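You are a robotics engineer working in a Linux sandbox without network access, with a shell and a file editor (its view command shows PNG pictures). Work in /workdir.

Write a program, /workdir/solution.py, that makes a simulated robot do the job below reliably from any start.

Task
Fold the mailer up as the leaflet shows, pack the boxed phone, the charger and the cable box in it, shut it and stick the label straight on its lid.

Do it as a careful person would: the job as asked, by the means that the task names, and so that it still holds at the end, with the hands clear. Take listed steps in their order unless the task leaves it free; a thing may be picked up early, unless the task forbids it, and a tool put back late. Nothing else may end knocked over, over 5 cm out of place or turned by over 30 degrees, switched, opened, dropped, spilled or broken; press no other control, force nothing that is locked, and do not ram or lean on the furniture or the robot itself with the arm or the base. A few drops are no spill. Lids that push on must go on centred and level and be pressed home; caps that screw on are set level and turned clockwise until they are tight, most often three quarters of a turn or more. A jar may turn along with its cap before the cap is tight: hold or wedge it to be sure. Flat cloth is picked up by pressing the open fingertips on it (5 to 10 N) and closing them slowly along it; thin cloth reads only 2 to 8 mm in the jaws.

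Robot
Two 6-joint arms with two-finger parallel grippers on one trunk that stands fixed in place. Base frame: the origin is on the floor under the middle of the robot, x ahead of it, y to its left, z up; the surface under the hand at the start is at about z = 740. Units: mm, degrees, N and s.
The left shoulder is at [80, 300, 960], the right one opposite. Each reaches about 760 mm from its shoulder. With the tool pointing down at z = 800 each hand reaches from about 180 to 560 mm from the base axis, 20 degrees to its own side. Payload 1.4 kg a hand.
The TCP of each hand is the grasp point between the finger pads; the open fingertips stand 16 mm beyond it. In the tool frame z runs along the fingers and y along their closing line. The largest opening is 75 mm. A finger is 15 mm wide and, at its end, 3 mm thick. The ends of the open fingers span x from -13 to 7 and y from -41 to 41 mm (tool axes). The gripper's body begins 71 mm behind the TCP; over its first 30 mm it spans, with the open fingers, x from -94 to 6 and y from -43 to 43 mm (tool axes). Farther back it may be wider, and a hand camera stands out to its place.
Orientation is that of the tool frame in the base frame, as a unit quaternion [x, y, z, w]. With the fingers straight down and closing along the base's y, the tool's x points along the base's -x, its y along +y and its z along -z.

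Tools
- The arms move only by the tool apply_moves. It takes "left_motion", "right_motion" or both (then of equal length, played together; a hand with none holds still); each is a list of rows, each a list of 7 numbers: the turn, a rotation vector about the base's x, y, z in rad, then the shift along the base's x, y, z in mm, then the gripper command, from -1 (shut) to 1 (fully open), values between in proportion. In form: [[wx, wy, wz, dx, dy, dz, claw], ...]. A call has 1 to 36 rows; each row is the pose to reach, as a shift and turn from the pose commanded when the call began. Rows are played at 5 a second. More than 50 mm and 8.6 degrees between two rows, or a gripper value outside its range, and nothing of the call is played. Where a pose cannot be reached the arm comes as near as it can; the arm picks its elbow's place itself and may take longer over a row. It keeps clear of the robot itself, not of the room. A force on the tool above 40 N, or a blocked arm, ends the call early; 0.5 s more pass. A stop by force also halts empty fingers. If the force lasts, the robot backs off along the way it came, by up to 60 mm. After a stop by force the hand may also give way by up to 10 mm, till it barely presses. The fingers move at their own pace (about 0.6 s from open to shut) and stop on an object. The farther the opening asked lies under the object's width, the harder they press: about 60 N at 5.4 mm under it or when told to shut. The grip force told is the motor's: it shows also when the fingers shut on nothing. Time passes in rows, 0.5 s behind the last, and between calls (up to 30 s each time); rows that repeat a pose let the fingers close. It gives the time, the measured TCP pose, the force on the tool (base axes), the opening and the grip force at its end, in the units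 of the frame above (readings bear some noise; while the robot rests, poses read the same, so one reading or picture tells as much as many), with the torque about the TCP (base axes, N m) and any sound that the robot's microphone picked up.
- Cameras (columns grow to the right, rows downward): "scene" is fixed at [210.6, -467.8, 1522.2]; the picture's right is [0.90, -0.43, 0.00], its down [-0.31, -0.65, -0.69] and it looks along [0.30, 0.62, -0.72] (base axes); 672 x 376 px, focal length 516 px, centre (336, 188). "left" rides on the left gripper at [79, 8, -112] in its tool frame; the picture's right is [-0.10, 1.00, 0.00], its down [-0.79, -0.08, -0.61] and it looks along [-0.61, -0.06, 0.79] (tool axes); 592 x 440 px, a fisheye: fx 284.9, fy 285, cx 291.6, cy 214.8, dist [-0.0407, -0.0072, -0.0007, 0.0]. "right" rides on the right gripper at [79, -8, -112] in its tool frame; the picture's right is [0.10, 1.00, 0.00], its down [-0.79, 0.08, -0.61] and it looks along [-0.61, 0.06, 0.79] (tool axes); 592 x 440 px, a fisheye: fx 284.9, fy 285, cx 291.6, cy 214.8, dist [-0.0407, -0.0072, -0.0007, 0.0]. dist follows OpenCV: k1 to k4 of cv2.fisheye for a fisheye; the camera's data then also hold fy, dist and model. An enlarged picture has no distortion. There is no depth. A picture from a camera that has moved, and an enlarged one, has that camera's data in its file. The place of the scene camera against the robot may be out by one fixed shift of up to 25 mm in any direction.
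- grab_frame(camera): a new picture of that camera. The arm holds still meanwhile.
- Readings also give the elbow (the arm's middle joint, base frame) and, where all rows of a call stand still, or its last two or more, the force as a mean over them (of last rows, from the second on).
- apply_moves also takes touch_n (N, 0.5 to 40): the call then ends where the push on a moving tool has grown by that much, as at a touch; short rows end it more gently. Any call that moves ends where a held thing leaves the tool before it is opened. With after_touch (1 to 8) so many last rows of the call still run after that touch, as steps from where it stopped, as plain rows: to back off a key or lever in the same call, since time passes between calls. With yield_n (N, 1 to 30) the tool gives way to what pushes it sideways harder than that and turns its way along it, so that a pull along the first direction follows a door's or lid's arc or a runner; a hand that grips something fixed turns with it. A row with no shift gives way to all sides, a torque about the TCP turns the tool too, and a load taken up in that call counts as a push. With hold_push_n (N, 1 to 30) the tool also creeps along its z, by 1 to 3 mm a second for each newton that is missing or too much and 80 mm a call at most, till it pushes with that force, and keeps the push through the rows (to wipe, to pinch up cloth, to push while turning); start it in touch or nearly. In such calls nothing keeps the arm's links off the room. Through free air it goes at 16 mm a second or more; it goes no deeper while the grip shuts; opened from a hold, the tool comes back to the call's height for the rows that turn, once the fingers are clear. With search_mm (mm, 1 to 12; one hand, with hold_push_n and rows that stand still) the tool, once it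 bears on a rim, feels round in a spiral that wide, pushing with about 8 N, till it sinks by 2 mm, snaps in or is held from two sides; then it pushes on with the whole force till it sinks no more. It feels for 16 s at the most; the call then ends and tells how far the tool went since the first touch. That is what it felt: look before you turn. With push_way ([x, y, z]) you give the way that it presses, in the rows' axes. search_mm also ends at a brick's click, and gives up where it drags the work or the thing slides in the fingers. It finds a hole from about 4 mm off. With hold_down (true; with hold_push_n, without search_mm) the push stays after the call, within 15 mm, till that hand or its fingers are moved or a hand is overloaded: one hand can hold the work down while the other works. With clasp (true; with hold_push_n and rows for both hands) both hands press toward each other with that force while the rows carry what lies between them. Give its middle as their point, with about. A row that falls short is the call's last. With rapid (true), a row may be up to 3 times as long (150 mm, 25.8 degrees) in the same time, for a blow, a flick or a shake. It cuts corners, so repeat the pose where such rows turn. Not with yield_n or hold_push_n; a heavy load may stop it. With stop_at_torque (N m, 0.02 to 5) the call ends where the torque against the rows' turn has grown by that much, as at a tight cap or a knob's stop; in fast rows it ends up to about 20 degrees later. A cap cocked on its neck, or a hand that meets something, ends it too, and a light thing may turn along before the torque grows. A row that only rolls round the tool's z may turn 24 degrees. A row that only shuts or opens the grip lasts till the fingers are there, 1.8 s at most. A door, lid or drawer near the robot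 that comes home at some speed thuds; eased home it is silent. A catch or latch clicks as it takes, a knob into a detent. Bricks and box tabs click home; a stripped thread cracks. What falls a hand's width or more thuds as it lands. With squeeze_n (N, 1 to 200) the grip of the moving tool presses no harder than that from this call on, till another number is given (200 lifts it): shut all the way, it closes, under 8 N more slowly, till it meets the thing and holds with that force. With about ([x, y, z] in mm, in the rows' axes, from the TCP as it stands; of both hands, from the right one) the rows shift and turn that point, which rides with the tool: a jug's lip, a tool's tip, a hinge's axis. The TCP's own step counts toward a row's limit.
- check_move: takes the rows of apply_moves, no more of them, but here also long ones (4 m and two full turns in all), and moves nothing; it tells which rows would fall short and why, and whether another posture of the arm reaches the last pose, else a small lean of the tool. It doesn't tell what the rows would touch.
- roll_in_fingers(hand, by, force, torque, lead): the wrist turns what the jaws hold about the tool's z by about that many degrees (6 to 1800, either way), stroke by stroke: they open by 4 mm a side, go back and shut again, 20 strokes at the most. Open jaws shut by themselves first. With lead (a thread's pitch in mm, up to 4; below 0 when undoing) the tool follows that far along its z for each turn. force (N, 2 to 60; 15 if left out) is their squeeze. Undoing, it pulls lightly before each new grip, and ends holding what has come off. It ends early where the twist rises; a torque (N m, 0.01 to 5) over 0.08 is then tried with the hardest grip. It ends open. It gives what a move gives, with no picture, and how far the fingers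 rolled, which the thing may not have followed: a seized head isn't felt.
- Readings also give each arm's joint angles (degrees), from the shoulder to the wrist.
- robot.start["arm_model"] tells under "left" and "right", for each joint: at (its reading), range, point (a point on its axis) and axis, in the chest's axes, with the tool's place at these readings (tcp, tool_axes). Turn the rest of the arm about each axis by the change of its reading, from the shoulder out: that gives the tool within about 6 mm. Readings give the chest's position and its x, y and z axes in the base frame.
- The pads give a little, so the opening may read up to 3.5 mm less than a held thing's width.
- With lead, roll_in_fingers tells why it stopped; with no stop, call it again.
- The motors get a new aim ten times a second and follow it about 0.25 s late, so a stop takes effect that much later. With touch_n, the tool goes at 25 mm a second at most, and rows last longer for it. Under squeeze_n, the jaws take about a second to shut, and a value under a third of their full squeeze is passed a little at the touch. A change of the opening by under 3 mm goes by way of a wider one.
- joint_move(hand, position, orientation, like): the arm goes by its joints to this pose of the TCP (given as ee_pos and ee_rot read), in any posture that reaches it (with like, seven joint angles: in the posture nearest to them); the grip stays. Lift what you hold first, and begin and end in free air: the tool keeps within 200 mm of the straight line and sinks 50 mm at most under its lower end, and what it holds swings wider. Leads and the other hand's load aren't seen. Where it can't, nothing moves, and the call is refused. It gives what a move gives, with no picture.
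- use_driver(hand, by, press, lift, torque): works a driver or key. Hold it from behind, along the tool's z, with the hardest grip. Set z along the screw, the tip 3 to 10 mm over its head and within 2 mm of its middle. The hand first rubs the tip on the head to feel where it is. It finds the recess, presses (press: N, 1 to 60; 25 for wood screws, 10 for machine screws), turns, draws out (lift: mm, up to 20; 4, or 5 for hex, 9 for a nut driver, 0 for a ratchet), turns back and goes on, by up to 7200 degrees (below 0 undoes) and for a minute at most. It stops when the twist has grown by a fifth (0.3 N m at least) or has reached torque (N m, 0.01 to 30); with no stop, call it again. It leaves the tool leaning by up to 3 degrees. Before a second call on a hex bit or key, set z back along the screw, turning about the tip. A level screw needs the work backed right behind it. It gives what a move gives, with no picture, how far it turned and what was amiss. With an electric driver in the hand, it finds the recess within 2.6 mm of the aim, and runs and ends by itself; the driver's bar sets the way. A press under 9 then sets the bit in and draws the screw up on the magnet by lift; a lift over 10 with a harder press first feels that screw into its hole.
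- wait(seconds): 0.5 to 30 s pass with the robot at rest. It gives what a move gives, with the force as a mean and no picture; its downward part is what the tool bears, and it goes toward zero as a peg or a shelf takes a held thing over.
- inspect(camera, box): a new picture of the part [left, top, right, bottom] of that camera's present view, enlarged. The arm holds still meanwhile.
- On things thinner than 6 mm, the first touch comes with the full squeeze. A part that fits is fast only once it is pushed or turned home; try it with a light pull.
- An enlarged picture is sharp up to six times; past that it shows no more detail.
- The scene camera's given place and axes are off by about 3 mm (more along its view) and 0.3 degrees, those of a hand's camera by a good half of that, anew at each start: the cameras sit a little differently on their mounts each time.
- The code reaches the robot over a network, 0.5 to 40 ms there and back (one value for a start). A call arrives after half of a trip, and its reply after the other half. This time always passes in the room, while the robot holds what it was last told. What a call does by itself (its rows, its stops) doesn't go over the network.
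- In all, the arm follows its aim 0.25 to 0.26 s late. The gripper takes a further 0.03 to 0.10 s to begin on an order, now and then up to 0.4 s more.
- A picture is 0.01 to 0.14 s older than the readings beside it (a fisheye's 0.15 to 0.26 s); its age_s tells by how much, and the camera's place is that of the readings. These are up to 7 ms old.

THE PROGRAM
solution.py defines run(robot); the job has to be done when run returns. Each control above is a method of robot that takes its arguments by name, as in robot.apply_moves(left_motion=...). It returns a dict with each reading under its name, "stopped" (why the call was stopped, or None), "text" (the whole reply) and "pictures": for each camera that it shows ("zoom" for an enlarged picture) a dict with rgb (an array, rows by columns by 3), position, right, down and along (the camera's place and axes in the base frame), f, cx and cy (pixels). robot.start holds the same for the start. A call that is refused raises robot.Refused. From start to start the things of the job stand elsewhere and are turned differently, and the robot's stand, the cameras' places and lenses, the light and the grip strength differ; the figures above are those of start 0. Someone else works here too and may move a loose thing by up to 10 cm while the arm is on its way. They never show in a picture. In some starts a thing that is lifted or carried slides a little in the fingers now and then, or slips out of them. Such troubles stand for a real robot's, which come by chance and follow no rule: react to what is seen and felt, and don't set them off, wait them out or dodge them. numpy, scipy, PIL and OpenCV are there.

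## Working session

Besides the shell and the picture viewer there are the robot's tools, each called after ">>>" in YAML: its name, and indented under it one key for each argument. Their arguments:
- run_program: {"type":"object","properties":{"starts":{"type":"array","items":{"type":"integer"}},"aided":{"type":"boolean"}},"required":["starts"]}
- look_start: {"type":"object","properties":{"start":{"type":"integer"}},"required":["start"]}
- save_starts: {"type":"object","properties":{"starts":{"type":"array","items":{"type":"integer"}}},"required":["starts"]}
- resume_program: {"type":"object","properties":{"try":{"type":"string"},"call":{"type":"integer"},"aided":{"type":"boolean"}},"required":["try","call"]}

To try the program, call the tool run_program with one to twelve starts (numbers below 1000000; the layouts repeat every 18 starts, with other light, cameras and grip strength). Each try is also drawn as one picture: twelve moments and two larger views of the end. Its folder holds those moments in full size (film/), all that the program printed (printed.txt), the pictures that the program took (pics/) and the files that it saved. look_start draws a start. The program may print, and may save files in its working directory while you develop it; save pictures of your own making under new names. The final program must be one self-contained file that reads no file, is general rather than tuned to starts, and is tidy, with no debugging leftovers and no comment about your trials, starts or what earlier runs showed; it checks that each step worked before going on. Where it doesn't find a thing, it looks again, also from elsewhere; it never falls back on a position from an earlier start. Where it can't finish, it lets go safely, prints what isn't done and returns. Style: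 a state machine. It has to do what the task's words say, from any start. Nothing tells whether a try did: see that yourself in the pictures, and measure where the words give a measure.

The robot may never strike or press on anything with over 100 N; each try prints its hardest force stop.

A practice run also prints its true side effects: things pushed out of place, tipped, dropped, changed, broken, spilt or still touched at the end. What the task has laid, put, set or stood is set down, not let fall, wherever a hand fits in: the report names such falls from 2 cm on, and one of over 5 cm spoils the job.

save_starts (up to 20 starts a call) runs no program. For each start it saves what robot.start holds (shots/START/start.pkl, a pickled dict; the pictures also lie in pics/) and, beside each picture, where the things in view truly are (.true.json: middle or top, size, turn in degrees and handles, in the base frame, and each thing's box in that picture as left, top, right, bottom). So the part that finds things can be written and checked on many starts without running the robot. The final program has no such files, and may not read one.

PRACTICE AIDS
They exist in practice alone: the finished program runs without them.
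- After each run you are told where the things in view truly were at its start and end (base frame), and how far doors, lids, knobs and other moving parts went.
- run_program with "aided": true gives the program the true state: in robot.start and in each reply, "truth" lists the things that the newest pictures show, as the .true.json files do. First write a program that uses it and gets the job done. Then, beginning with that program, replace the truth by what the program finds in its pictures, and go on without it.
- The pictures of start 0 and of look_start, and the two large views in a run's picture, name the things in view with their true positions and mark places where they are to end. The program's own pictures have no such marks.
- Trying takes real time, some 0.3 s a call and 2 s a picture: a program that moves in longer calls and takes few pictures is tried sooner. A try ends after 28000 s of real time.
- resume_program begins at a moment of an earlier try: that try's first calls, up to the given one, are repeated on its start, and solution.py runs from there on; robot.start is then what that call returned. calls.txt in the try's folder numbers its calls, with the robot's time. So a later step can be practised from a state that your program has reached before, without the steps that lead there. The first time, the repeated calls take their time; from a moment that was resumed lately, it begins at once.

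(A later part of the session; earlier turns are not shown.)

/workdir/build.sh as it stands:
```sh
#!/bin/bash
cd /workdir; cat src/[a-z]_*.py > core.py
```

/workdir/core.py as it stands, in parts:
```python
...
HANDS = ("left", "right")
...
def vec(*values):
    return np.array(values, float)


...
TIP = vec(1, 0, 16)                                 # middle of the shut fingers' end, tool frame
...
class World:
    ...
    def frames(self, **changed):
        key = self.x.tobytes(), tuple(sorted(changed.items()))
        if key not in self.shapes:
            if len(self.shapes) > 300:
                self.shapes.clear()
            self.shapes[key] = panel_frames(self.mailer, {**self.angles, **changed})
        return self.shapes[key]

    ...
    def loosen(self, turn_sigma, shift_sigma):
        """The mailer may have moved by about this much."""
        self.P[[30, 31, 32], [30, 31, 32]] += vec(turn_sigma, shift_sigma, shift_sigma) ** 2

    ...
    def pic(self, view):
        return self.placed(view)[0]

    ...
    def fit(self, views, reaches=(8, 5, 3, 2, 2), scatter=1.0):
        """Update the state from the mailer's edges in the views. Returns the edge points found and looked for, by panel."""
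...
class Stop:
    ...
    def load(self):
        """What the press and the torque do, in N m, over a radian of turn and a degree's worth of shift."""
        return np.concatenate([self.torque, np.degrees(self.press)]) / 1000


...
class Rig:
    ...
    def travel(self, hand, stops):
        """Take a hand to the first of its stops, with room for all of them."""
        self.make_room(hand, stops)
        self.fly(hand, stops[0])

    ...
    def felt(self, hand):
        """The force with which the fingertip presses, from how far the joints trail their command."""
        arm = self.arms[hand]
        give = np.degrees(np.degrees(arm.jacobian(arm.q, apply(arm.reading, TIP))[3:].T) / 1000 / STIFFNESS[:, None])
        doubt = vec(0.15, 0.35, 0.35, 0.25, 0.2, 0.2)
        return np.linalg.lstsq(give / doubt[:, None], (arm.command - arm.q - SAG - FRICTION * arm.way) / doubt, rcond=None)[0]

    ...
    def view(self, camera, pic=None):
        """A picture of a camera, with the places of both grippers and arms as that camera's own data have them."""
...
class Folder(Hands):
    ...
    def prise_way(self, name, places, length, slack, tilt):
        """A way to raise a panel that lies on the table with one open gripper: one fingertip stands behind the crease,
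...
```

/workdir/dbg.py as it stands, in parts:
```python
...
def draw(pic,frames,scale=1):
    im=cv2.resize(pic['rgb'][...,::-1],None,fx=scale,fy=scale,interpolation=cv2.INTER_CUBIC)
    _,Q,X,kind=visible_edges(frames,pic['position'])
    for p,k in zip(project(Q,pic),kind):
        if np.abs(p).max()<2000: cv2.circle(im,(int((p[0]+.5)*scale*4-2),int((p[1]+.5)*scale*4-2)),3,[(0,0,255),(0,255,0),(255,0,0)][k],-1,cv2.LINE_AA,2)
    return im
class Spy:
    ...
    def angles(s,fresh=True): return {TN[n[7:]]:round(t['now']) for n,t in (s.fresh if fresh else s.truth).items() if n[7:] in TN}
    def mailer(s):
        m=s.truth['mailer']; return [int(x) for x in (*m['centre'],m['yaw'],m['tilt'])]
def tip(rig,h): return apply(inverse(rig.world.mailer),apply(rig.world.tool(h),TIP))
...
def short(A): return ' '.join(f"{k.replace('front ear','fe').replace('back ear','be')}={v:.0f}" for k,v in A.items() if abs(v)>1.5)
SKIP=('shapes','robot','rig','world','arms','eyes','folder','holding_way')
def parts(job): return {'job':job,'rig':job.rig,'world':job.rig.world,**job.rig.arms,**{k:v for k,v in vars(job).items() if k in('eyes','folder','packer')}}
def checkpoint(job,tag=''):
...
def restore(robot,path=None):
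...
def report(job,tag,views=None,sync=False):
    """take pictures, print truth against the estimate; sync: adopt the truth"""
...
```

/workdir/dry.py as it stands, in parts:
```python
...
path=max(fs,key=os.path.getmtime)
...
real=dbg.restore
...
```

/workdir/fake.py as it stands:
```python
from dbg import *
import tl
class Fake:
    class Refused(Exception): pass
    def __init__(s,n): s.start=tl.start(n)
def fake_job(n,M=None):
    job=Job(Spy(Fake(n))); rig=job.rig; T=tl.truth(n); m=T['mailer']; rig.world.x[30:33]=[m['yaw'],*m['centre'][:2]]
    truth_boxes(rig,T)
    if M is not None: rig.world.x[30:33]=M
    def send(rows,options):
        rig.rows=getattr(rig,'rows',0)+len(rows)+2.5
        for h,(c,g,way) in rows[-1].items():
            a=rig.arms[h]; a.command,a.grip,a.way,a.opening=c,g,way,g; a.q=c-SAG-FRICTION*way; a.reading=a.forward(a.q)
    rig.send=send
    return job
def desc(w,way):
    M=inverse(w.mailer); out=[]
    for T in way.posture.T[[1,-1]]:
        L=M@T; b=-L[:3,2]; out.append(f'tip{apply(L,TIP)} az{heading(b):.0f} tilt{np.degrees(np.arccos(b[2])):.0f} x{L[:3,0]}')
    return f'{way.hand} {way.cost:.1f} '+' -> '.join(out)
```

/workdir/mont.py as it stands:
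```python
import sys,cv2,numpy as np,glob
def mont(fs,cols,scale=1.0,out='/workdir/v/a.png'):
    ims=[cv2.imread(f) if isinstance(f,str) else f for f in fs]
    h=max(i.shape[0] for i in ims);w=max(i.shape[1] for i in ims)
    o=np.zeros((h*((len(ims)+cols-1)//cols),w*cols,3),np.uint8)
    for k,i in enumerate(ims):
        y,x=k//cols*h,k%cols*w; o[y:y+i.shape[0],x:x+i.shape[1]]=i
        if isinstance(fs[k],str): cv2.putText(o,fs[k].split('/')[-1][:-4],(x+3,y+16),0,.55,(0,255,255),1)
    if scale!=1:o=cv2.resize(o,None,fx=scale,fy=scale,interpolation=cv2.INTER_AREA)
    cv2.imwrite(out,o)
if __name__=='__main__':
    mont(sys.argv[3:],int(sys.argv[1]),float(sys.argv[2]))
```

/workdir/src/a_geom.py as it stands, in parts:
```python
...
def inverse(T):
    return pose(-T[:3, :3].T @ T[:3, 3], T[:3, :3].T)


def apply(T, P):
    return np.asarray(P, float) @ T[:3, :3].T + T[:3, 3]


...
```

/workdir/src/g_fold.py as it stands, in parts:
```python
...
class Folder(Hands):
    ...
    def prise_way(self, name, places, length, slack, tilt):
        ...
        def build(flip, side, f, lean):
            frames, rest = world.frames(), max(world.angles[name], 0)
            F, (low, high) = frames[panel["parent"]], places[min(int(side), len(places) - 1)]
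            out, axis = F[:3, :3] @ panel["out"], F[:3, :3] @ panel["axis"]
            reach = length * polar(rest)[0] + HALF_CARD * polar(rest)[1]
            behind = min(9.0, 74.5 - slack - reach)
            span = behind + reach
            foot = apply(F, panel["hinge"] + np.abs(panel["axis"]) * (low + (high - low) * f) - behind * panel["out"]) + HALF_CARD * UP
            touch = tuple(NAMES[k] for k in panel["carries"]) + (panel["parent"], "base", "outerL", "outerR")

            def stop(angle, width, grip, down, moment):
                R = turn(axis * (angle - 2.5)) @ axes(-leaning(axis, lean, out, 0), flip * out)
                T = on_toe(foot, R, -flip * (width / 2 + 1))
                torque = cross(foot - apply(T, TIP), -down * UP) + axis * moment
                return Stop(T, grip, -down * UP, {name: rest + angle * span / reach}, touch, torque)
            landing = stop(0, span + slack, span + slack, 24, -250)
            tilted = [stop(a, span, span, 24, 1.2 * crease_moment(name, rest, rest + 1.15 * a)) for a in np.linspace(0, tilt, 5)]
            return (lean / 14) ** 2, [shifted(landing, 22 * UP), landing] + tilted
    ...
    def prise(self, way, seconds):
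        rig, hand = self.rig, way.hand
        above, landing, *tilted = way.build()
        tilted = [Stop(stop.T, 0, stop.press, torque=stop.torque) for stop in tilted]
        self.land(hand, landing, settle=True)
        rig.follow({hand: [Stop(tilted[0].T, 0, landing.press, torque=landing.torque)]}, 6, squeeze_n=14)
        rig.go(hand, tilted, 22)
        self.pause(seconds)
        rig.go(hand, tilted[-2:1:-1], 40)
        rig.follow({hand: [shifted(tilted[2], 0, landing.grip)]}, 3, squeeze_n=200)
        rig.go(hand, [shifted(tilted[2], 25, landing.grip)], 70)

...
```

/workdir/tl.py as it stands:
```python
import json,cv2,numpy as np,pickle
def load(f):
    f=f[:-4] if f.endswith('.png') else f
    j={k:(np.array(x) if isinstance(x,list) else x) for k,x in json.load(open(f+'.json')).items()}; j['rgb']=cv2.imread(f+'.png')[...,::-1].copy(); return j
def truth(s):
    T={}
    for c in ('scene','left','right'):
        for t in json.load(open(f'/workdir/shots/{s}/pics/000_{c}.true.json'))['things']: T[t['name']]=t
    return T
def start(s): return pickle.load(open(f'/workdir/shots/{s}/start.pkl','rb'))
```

```bash
cd /workdir; ls v | head -50; ls runs/043_start10 runs/043_start10/film
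```

```text
a.png
a0.png
a1.png
b.png
lay0.png
lay1.png
runs/043_start10:
calls.txt
film
film.png
look_045.pkl
pics
printed.txt
solution.py

runs/043_start10/film:
00_9s.png
01_15s.png
02_20s.png
03_20s.png
04_27s.png
05_33s.png
06_40s.png
07_47s.png
08_58s.png
09_58s.png
10_63s.png
11_63s.png
```

View /workdir/start0/pics/000_scene.png

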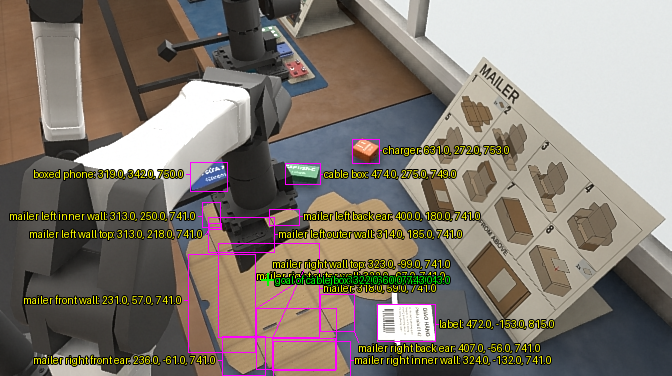

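```bash
cd /workdir; ./build.sh; cat > solution.py <<'EOF'
import sys; sys.path.insert(0,'/workdir')
from dbg import *
from fake import desc
def run(robot):
    job,resumed=restore(robot); rig=job.rig; w=rig.world; f=job.folder; robot=rig.robot
    def prise(name,places,length,slack,tilt,sec):
        way=f.prise_way(name,places,length,slack,tilt); print(name,desc(w,way))
        rig.travel(way.hand,way.stops); w.loosen(1,3); w.fit([rig.view(way.hand)])
        f.prise(way,sec); report(job,name,sync=True)
    prise('front',[(-80,-22),(22,80)],58.8,5,15,4)
    prise('front',[(-80,-22),(22,80)],58.8,5,38,4)
    checkpoint(job,'front')
    prise('back',[(-104,-102),(102,104)],55.8,3,15,4)
    prise('back',[(-104,-102),(102,104)],55.8,3,40,4)
    checkpoint(job,'back')
EOF
python dry.py 025_start10 10
```

```text
front right 0.0 tip[ 58.3 -85.9  -0.1] az-91 tilt3 x[ 1. -0.  0.] -> tip[ 58.3 -82.6   9. ] az90 tilt13 x[1. 0. 0.]
front
front right 0.0 tip[ 71.2 -85.9  -0.1] az-98 tilt3 x[ 1. -0.  0.] -> tip[ 71.1 -76.9  21.7] az91 tilt36 x[1. 0. 0.]
front
back left 0.0 tip[-102.4   83.4   -0. ] az90 tilt3 x[-1. -0. -0.] -> tip[-102.4   81.1    8.7] az-90 tilt13 x[-1.  0. -0.]
back
back left 0.0 tip[-103.7   83.4   -0. ] az87 tilt3 x[-1.  0.  0.] -> tip[-103.7   75.    21.9] az-90 tilt38 x[-1. -0.  0.]
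back
dry ok 2.998722789
```

>>> resume_program:
  try: "025_start10"
  call: 10
  aided: true

```text
start 10: the program crashed; ended at 78 s after 41 calls; force stops 1, the hardest at 40 N; side effects: wm box left dust is still touched; wm box left side is still touched; picture: runs/044_start10/film.png
truly, at the start (base frame, mm): mailer middle [359.0, -2.0, 741.0], turned -91.0 degrees; boxed phone middle [293.0, 288.0, 750.0], turned -84.0 degrees; mailer inside top [363.0, -2.0, 743.0], turned -91.0 degrees; charger middle [450.0, 286.0, 753.0], turned 91.0 degrees; cable box middle [505.0, 185.0, 749.0], turned 11.0 degrees; label middle [465.0, -295.0, 815.0], turned -103.0 degrees; mailer right outer wall middle [357.0, -128.0, 741.0], turned to -0.0 degrees (shut 90.0, open 0.0); mailer left inner wall middle [363.0, 190.0, 741.0], turned to 0.0 degrees (shut 90.0, open 0.0); mailer right front ear middle [272.0, -118.0, 741.0], turned to -0.0 degrees (shut 90.0, open 0.0); mailer right wall top middle [357.0, -160.0, 741.0], turned to 0.0 degrees (shut 90.0, open 0.0); mailer left wall top middle [362.0, 157.0, 741.0], turned to 0.0 degrees (shut 90.0, open 0.0); mailer front wall middle [273.0, 0.0, 741.0], turned to 0.0 degrees (shut 90.0, open 0.0); mailer right inner wall middle [356.0, -193.0, 741.0], turned to 0.0 degrees (shut 90.0, open 0.0); mailer left outer wall middle [362.0, 124.0, 741.0], turned to -0.0 degrees (shut 90.0, open 0.0); mailer left front ear middle [276.0, 118.0, 741.0], turned to -0.0 degrees (shut 90.0, open 0.0); mailer right back ear middle [443.0, -121.0, 741.0], turned to 0.0 degrees (shut 90.0, open 0.0)
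truly, at the end (base frame, mm): mailer middle [364.0, -1.0, 742.0], turned -91.0 degrees; boxed phone middle [293.0, 288.0, 750.0], turned -84.0 degrees; mailer inside top [368.0, -2.0, 743.0], turned -91.0 degrees; charger middle [450.0, 286.0, 753.0], turned 91.0 degrees; cable box middle [505.0, 185.0, 749.0], turned 11.0 degrees; label middle [465.0, -295.0, 815.0], turned -103.0 degrees; mailer left back ear middle [452.0, 115.0, 742.0], turned to 0.2 degrees (shut 90.0, open 0.0); mailer left outer wall middle [366.0, 125.0, 741.0], turned to -0.0 degrees (shut 90.0, open 0.0); mailer left lid wing middle [539.0, 102.0, 742.0], turned to 0.0 degrees (shut 90.0, open 0.0); mailer back wall middle [451.0, -3.0, 742.0], turned to 0.1 degrees (shut 90.0, open 0.0); mailer left wall top middle [367.0, 157.0, 742.0], turned to 0.4 degrees (shut 90.0, open 0.0); mailer left inner wall middle [367.0, 190.0, 742.0], turned to -0.0 degrees (shut 90.0, open 0.0); mailer lid middle [536.0, -4.0, 742.0], turned to 0.1 degrees (shut 90.0, open 0.0); mailer left front ear middle [281.0, 118.0, 749.0], turned to 0.0 degrees (shut 90.0, open 0.0); mailer tuck flap middle [618.0, -6.0, 742.0], turned to -0.0 degrees (shut 90.0, open 0.0); mailer front wall middle [278.0, 0.0, 749.0], turned to 15.4 degrees (shut 90.0, open 0.0)
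truly, parts that move: mailer right outer wall turns from 90 (shut) to 0 (open) degrees: -0 at the start, -0 to 0.9 on the way, 0.7 at the end; mailer left inner wall turns from 90 (shut) to 0 (open) degrees: 0 at the start, 0 to 0 on the way, -0 at the end; mailer right front ear turns from 90 (shut) to 0 (open) degrees: -0 at the start, -0 to -0 on the way, 0 at the end; mailer right wall top turns from 90 (shut) to 0 (open) degrees: 0 at the start, -0.1 to 0 on the way, -0.1 at the end; mailer left wall top turns from 90 (shut) to 0 (open) degrees: 0 at the start, 0 to 0.4 on the way, 0.4 at the end; mailer front wall turns from 90 (shut) to 0 (open) degrees: 0 at the start, 0 to 41.8 on the way, 15.4 at the end; mailer right inner wall turns from 90 (shut) to 0 (open) degrees: 0 at the start, 0 to 0 on the way, -0 at the end; mailer left outer wall turns from 90 (shut) to 0 (open) degrees: -0 at the start, -0 to 0.3 on the way, -0 at the end
front right 0.0 tip[ 58.3 -85.9  -0.1] az-91 tilt3 x[ 1. -0.  0.] -> tip[ 58.3 -82.6   9. ] az90 tilt13 x[1. 0. 0.]
front #26 true: front=6 [359, -2, 742, -91, 0] L[-291.5  -38.8  178.2] R[ 55.6 -79.4  30.4]
front right 0.0 tip[ 71.2 -85.8  -0.1] az-98 tilt3 x[ 1. -0.  0.] -> tip[ 71.1 -76.8  21.7] az91 tilt36 x[1. 0. 0.]
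front #41 true: front=15 [364, -1, 742, -91, 0] L[-291.7  -40.3  179.5] R[ 69.6 -72.6  34.6]
  mailer moved [-91.4 354.9  -1.2]
== CK front call 42 t=61 cpu=2
back left 0.0 tip[-102.4   83.4   -0. ] az90 tilt3 x[-1. -0. -0.] -> tip[-102.4   81.1    8.7] az-90 tilt13 x[-1.  0. -0.]
STOPPED 51 stopped in row 9 (left hand): the force on the tool passed its limit at 40 N (the readings are from after the stop); the commanded pose is now the measured one
Traceback (most recent call last):
  File "solution.py", line 13, in run
    prise('back',[(-104,-102),(102,104)],55.8,3,15,4)
    ~~~~~^^^^^^^^^^^^^^^^^^^^^^^^^^^^^^^^^^^^^^^^^^^^
  File "solution.py", line 9, in prise
    f.prise(way,sec); report(job,name,sync=True)
    ~~~~~~~^^^^^^^^^
  File "/workdir/core.py", line 1288, in prise
    self.land(hand, landing, settle=True)
    ~~~~~~~~~^^^^^^^^^^^^^^^^^^^^^^^^^^^^
  File "/workdir/core.py", line 1227, in land
    self.rig.go(hand, [stop], 10)
    ~~~~~~~~~~~^^^^^^^^^^^^^^^^^^
  File "/workdir/core.py", line 1000, in go
    self.follow({hand: self.densify(hand, stops, speed)}, hold, **options)
    ~~~~~~~~~~~^^^^^^^^^^^^^^^^^^^^^^^^^^^^^^^^^^^^^^^^^^^^^^^^^^^^^^^^^^^
  File "/workdir/core.py", line 1006, in follow
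    self.play(plans, hold, **options)
    ~~~~~~~~~^^^^^^^^^^^^^^^^^^^^^^^^
  File "/workdir/core.py", line 1052, in play
    self.send(rows[first:first + 36], options)
    ~~~~~~~~~^^^^^^^^^^^^^^^^^^^^^^^^^^^^^^^^^
  File "/workdir/core.py", line 1073, in send
    raise Trouble(f"the move was stopped: {reply['stopped'] or 'out of reach'}")
core.Trouble: the move was stopped: stopped in row 9 (left hand): the force on the tool passed its limit at 40 N (the readings are from after the stop); the commanded pose is now the measured one
```

```bash
cd /workdir; tail -14 runs/044_start10/calls.txt | cut -c1-260; python mont.py 3 0.7 runs/044_start10/film/0[6-9]*.png runs/044_start10/film/1*.png
```

```text
38 57.2 s apply_moves
39 58.5 s apply_moves
40 59.7 s apply_moves
41 59.7 s inspect
42 60.8 s wait
43 65.7 s apply_moves
44 70.0 s apply_moves
45 70.1 s grab_frame
46 71.3 s apply_moves
47 72.2 s apply_moves
48 73.2 s apply_moves
49 74.1 s apply_moves
50 75.6 s apply_moves
51 77.9 s apply_moves
```

View /workdir/v/a.png

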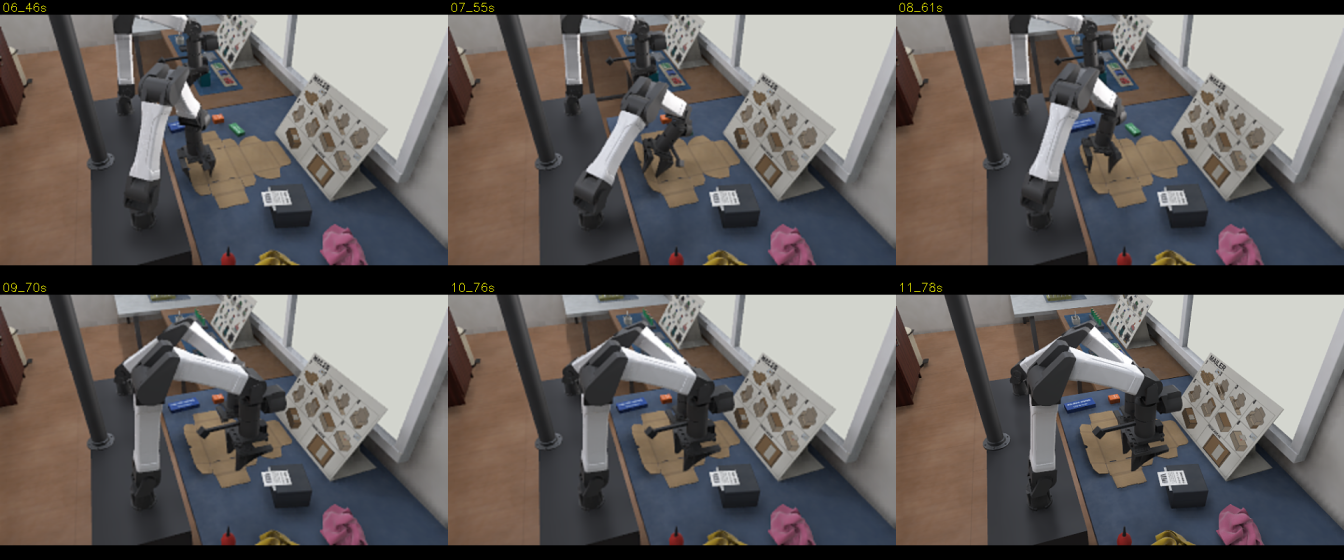

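```bash
cd /workdir; cat >> dbg.py <<'EOF'
def logged(job):
    """one line per move into log.txt"""
    rig=job.rig; real=rig.take; r=rig.robot; w=rig.world; out=open('log.txt','w',buffering=1); prev={h:rig.arms[h].q.copy() for h in HANDS}
    def take(reply):
        real(reply); M=inverse(w.mailer); s=f'{r.n} t{reply.get("clock",0):.0f} {sys._getframe(1).f_code.co_name}'
        fr=sys._getframe(1); names=[]
        while fr and fr.f_code.co_name!='run':
            if fr.f_code.co_name not in('send','play','follow','go','move','take'): names.append(fr.f_code.co_name)
            fr=fr.f_back
        s=f'{r.n} t{reply.get("clock",0):.0f} {"<".join(names[:2])}'
        for h in HANDS:
            a=rig.arms[h]
            if np.abs(a.q-prev[h]).max()>0.05 or (rig.goal[h] is not None and rig.goal[h].load.any()):
                g=rig.goal[h]; t=tip(rig,h); e=t-apply(M,apply(g.T,TIP)) if g is not None else vec(0,0,0)
                s+=f' {h[0].upper()}{t} e{e} felt{(M[:3,:3]@rig.felt(h)).round().astype(int)} F{np.linalg.norm(a.force):.0f} o{a.opening:.1f}'
            prev[h]=a.q.copy()
        m=r.truth['mailer']
        out.write(' '.join((s+f' | {short(r.angles())} m{r.mailer()[:2]}{r.mailer()[3:]}').split()).replace('[ ','[')+'\n')
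    rig.take=take; rig.log=lambda *a:out.write(' '.join(map(str,a))+'\n')
import sys
_restore=restore
def restore(robot,path=None):
    job,resumed=_restore(robot,path); logged(job); return job,resumed
EOF
sed -i "s/^SKIP=('shapes',/SKIP=('shapes','take','log',/" dbg.py
cat > solution.py <<'EOF'
import sys; sys.path.insert(0,'/workdir')
from dbg import *
from fake import desc
def run(robot):
    job,resumed=restore(robot); rig=job.rig; w=rig.world; f=job.folder; robot=rig.robot
    def prise(name,places,length,slack,tilt,sec):
        way=f.prise_way(name,places,length,slack,tilt); print(name,desc(w,way))
        rig.travel(way.hand,way.stops); w.loosen(2,6); v=rig.view(way.hand); w.fit([v]); print(w.x[30:34])
        cv2.imwrite(f'fit{robot.n}.png',draw(w.pic(v),w.frames(),2))
        f.prise(way,sec); report(job,name,sync=True)
    prise('back',[(-104,-102),(102,104)],55.8,3,15,4)
    prise('back',[(-104,-102),(102,104)],55.8,3,40,4)
    checkpoint(job,'back')
EOF
sed -i 's/span + slack, span + slack, 24, -250/span + slack, span + slack, 20, -250/; s/stop(a, span, span, 24,/stop(a, span, span, 20,/' src/g_fold.py; sed -i 's/squeeze_n=14/squeeze_n=13/' src/g_fold.py; ./build.sh; python dry.py 044_start10 42
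```

```text
back left 0.0 tip[-102.4   83.4   -0. ] az90 tilt3 x[-1. -0. -0.] -> tip[-102.4   81.1    8.7] az-90 tilt13 x[-1.  0. -0.]
[-91.4 354.9  -1.2 738.9]Traceback (most recent call last):
  File "/workdir/dry.py", line 27, in <module>
    import runpy; runpy.run_path('solution.py')['run'](None); print('dry ok',time.process_time())
                  ~~~~~~~~~~~~~~~~~~~~~~~~~~~~~~~~~~~~^^^^^^
  File "solution.py", line 11, in run
    prise('back',[(-104,-102),(102,104)],55.8,3,15,4)
    ~~~~~^^^^^^^^^^^^^^^^^^^^^^^^^^^^^^^^^^^^^^^^^^^^
  File "solution.py", line 9, in prise
    cv2.imwrite(f'fit{robot.n}.png',draw(w.pic(v),w.frames(),2))
                                         ~~~~~^^^
  File "/workdir/core.py", line 726, in pic
    return self.placed(view)[0]
           ~~~~~~~~~~~^^^^^^
  File "/workdir/core.py", line 716, in placed
    if view.camera == "scene":
       ^^^^^^^^^^^
AttributeError: 'NoneType' object has no attribute 'camera'
```

```bash
cd /workdir; cat >> dbg.py <<'EOF'
def snap(w,v,tag):
    if v is not None: cv2.imwrite(f'fit_{tag}.png',draw(w.pic(v),w.frames(),2))
EOF
sed -i "s/cv2.imwrite(f'fit{robot.n}.png',draw(w.pic(v),w.frames(),2))/snap(w,v,robot.n)/" solution.py; python dry.py 044_start10 42
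```

```text
back left 0.0 tip[-102.4   83.4   -0. ] az90 tilt3 x[-1. -0. -0.] -> tip[-102.4   81.1    8.7] az-90 tilt13 x[-1.  0. -0.]
[-91.4 354.9  -1.2 738.9]
back
back left 0.0 tip[-103.7   83.4   -0. ] az87 tilt3 x[-1.  0.  0.] -> tip[-103.7   75.    21.9] az-90 tilt38 x[-1. -0.  0.]
[-91.4 354.9  -1.2 738.9]
back
dry ok 2.023118668
```

>>> resume_program:
  try: "044_start10"
  call: 42
  aided: true

```text
start 10: the program ran to its end; ended at 113 s after 30 calls; force stops 0; side effects: none; picture: runs/045_start10/film.png
truly, at the start (base frame, mm): mailer middle [359.0, -2.0, 741.0], turned -91.0 degrees; boxed phone middle [293.0, 288.0, 750.0], turned -84.0 degrees; mailer inside top [363.0, -2.0, 743.0], turned -91.0 degrees; charger middle [450.0, 286.0, 753.0], turned 91.0 degrees; cable box middle [505.0, 185.0, 749.0], turned 11.0 degrees; label middle [465.0, -295.0, 815.0], turned -103.0 degrees; mailer right outer wall middle [357.0, -128.0, 741.0], turned to -0.0 degrees (shut 90.0, open 0.0); mailer left inner wall middle [363.0, 190.0, 741.0], turned to 0.0 degrees (shut 90.0, open 0.0); mailer right front ear middle [272.0, -118.0, 741.0], turned to -0.0 degrees (shut 90.0, open 0.0); mailer right wall top middle [357.0, -160.0, 741.0], turned to 0.0 degrees (shut 90.0, open 0.0); mailer left wall top middle [362.0, 157.0, 741.0], turned to 0.0 degrees (shut 90.0, open 0.0); mailer front wall middle [273.0, 0.0, 741.0], turned to 0.0 degrees (shut 90.0, open 0.0); mailer right inner wall middle [356.0, -193.0, 741.0], turned to 0.0 degrees (shut 90.0, open 0.0); mailer left outer wall middle [362.0, 124.0, 741.0], turned to -0.0 degrees (shut 90.0, open 0.0); mailer left front ear middle [276.0, 118.0, 741.0], turned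 to -0.0 degrees (shut 90.0, open 0.0); mailer right back ear middle [443.0, -121.0, 741.0], turned to 0.0 degrees (shut 90.0, open 0.0)
truly, at the end (base frame, mm): mailer middle [377.0, -1.0, 742.0], turned -90.0 degrees; boxed phone middle [293.0, 288.0, 750.0], turned -84.0 degrees; mailer inside top [381.0, -1.0, 743.0], turned -90.0 degrees; charger middle [450.0, 286.0, 753.0], turned 91.0 degrees; cable box middle [505.0, 185.0, 749.0], turned 11.0 degrees; label middle [465.0, -295.0, 815.0], turned -103.0 degrees; mailer left back ear middle [463.0, 117.0, 742.0], turned to 0.9 degrees (shut 90.0, open 0.0); mailer left outer wall middle [377.0, 125.0, 742.0], turned to 0.0 degrees (shut 90.0, open 0.0); mailer left wall top middle [377.0, 158.0, 742.0], turned to 0.1 degrees (shut 90.0, open 0.0); mailer left inner wall middle [377.0, 190.0, 742.0], turned to 0.0 degrees (shut 90.0, open 0.0); mailer back wall middle [464.0, -1.0, 742.0], turned to 0.0 degrees (shut 90.0, open 0.0); mailer left lid wing middle [550.0, 105.0, 742.0], turned to 0.2 degrees (shut 90.0, open 0.0); mailer left front ear middle [292.0, 117.0, 749.0], turned to 0.0 degrees (shut 90.0, open 0.0); mailer lid middle [549.0, -2.0, 742.0], turned to 0.0 degrees (shut 90.0, open 0.0); mailer front wall middle [291.0, -1.0, 749.0], turned to 15.4 degrees (shut 90.0, open 0.0); mailer right inner wall middle [377.0, -193.0, 742.0], turned to -0.0 degrees (shut 90.0, open 0.0)
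truly, parts that move: mailer right outer wall turns from 90 (shut) to 0 (open) degrees: -0 at the start, -0 to 0.9 on the way, 0.7 at the end; mailer left inner wall turns from 90 (shut) to 0 (open) degrees: 0 at the start, 0 to 0 on the way, 0 at the end; mailer right front ear turns from 90 (shut) to 0 (open) degrees: -0 at the start, -0 to -0 on the way, 0 at the end; mailer right wall top turns from 90 (shut) to 0 (open) degrees: 0 at the start, -0.1 to 0 on the way, -0.1 at the end; mailer left wall top turns from 90 (shut) to 0 (open) degrees: 0 at the start, 0 to 0.1 on the way, 0.1 at the end; mailer front wall turns from 90 (shut) to 0 (open) degrees: 0 at the start, 0 to 41.8 on the way, 15.4 at the end; mailer right inner wall turns from 90 (shut) to 0 (open) degrees: 0 at the start, 0 to 0 on the way, -0 at the end; mailer left outer wall turns from 90 (shut) to 0 (open) degrees: -0 at the start, -0 to 0.3 on the way, 0 at the end
back left 0.0 tip[-102.4   83.4   -0. ] az90 tilt3 x[-1. -0. -0.] -> tip[-102.4   81.1    8.7] az-90 tilt13 x[-1.  0. -0.]
[-92.2 363.3  -5.1 738.8]
back #56 true: front=15 [364, -1, 742, -90, 0] L[-102.7   80.5   29.6] R[288.6 -36.2 173.8]
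  mailer moved [-92.2 363.3  -5.1]
back left 0.0 tip[-103.7   83.4   -0. ] az87 tilt3 x[-1.  0.  0.] -> tip[-103.7   75.    21.9] az-90 tilt38 x[-1. -0.  0.]
[-91.2 364.7  -6.2 738.7]
back #71 true: front=15 [377, -1, 742, -90, 0] L[-103.6   72.2   35. ] R[287.8 -43.3 173.9]
  mailer moved [-91.2 364.7  -6.2]
== CK back call 72 t=114 cpu=2
```

```bash
cd /workdir; cat runs/045_start10/log.txt; ls runs/045_start10 runs/045_start10/pics
```

```text
43 t66 fly<park L[-291.7 -40.3 179.9] e[-1.4 2.5 6.3] felt[0 0 -5] F1 o0.0 R[289.1 -30.7 173.6] e[-0.4 -1.6 0.1] felt[-13 -3 -72] F7 o72.8 | m[364, -1][-91, 0]
44 t70 fly<travel L[-94.8 85.2 22.2] e[7.6 1.8 0.2] felt[-13 -10 16] F9 o67.8 R[289.7 -30.4 173.9] e[0.2 -1.3 0.4] felt[0 0 0] F5 o72.8 | front=15 m[364, -1][-91, 0]
46 t71 land<prise L[-104.8 81.6 8.4] e[-2.4 -1.8 3. ] felt[2 0 2] F11 o67.8 R[287.6 -34.6 174. ] e[1.2 -1.2 0.3] felt[0 0 0] F6 o72.8 | front=15 m[364, -1][-91, 0]
47 t72 settle<land L[-102.1 83.7 6.4] e[0.3 0.4 1. ] felt[0 0 -1] F11 o67.8 R[287.8 -34.9 173.9] e[1.4 -1.5 0.2] felt[0 0 0] F6 o72.8 | front=15 m[364, -1][-91, 0]
48 t74 land<prise L[-99.3 84.3 2.2] e[3.1 0.9 5.2] felt[-1 0 1] F6 o67.8 | front=15 m[364, -1][-91, 0]
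49 t76 land<prise L[-100.9 82.6 1.2] e[1.6 -0.8 1.2] felt[-1 0 -2] F16 o67.6 R[288. -35.2 173.8] e[1.6 -1.8 0.1] felt[0 0 0] F6 o72.8 | front=15 m[364, -1][-91, 0]
50 t78 prise<prise L[-98.6 88.8 -0.6] e[3.8 6.9 -0.7] felt[-1 0 -19] F17 o48.2 | front=15 m[363, -2][-91, 0]
51 t80 prise<prise L[-101.6 78.8 2.9] e[0.9 -2.3 -5.8] felt[-5 -6 -29] F16 o19.6 R[287.9 -35.7 173.8] e[1.5 -2.3 0.1] felt[0 0 0] F5 o72.8 | front=15 m[364, -2][-91, 0]
52 t85 pause<prise L[-100.9 72.8 -0.1] e[1.6 -8.3 -8.9] felt[-1 3 -16] F14 o0.0 R[288.1 -36. 173.8] e[1.7 -2.6 0.1] felt[0 0 0] F5 o72.8 | front=15 m[368, -1][-91, 0]
53 t86 prise<prise L[-101.2 72.9 -0.6] e[1.2 -8.9 -5. ] felt[1 9 -14] F21 o0.0 R[288.1 -36.1 173.7] e[1.7 -2.7 0. ] felt[0 0 0] F4 o72.8 | front=15 m[368, -1][-91, 0]
54 t87 prise<prise L[-102.3 88.5 6.8] e[0.1 6.7 2.4] felt[0 3 -17] F3 o68.0 | front=15 m[364, -1][-90, 0]
55 t88 prise<prise L[-101.8 80.2 31. ] e[0.7 0.6 1.7] felt[-1 3 -11] F4 o68.0 R[288.6 -36.2 173.8] e[2.2 -2.8 0.1] felt[0 0 0] F4 o72.8 | front=15 m[364, -1][-90, 0]
57 t90 fly<travel L[-104.4 85.3 21.5] e[-0.6 1.9 -0.5] felt[2 7 4] F11 o68.0 | front=15 m[364, -1][-90, 0]
59 t92 land<prise L[-101.7 84.6 4.9] e[2. 1.2 -0.6] felt[0 0 6] F4 o68.0 | front=15 m[364, -1][-90, 0]
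60 t92 settle<land L[-103.6 82.1 3.4] e[0.2 -1.3 -2.1] felt[0 0 1] F4 o68.0 | front=15 m[364, -1][-90, 0]
61 t94 settle<land L[-103.4 82.2 4.4] e[0.4 -1.2 -1.1] felt[0 0 1] F6 o68.0 R[287.5 -42.6 173.9] e[2.9 -2.9 0.1] felt[0 0 0] F4 o72.8 | front=15 m[364, -1][-90, 0]
62 t94 settle<land L[-103.9 82.1 3.6] e[-0.1 -1.3 -1.9] felt[0 0 1] F7 o68.0 | front=15 m[364, -1][-90, 0]
63 t96 land<prise L[-103. 85.2 -0.9] e[0.7 1.8 2.1] felt[0 -1 2] F3 o68.0 | front=15 m[364, -1][-90, 0]
64 t98 land<prise L[-102. 84.3 -1.5] e[1.7 1. -1.5] felt[0 0 -1] F13 o68.0 R[287.8 -42.8 173.9] e[3.1 -3.1 0.1] felt[0 0 0] F3 o72.8 | front=15 m[364, -1][-90, 0]
65 t100 prise<prise L[-101.5 84.7 -3.1] e[2.2 2.8 -3.1] felt[-1 0 -18] F18 o62.4 R[287.7 -42.9 173.9] e[3.1 -3.2 0.1] felt[0 0 0] F4 o72.8 | front=15 m[364, -1][-90, 0]
66 t104 prise<prise L[-104.4 60.4 7.5] e[-0.7 -14.6 -14.3] felt[-22 15 -88] F11 o23.2 R[287.6 -43. 173.9] e[3. -3.3 0.1] felt[0 0 0] F4 o72.8 | front=15 m[366, -1][-91, 0]
67 t108 pause<prise L[-104.9 53.2 0.4] e[-1.2 -21.8 -21.5] felt[-2 0 -12] F9 o0.0 | front=15 m[367, -1][-91, 0]
68 t110 prise<prise L[-106.7 64.3 -0.9] e[-2.9 -16.1 -12.4] felt[5 15 -1] F20 o0.0 | front=15 m[378, -1][-90, 0]
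69 t111 prise<prise L[-102.3 97.3 14.8] e[1.4 16.9 3.3] felt[1 1 -14] F1 o68.0 R[287.8 -43.3 173.9] e[3.1 -3.6 0.1] felt[0 0 0] F3 o72.8 | front=15 m[378, -1][-90, 0]
70 t112 prise<prise L[-101.8 70.4 35.3] e[1.9 -2.5 -0.1] felt[-2 6 -12] F6 o68.0 | front=15 m[377, -1][-90, 0]
72 t114 checkpoint L[-103.9 71.3 34.8] e[-0.2 -1.5 -0.6] felt[0 0 0] F7 o68.0 R[287.7 -43.4 173.9] e[3.1 -3.7 0.1] felt[0 0 0] F4 o72.8 | front=15 m[377, -1][-90, 0]
runs/045_start10:
calls.txt
film
film.png
fit_45.png
fit_58.png
log.txt
look_056.pkl
look_071.pkl
pics
printed.txt
solution.py

runs/045_start10/pics:
058_left.json
058_left.png
071_zoom.json
071_zoom.png
074_left.json
074_left.png
090_zoom.json
090_zoom.png
```

```bash
cd /workdir; python mont.py 2 0.75 runs/045_start10/fit_45.png runs/045_start10/fit_58.png
```

```text
(no output)
```

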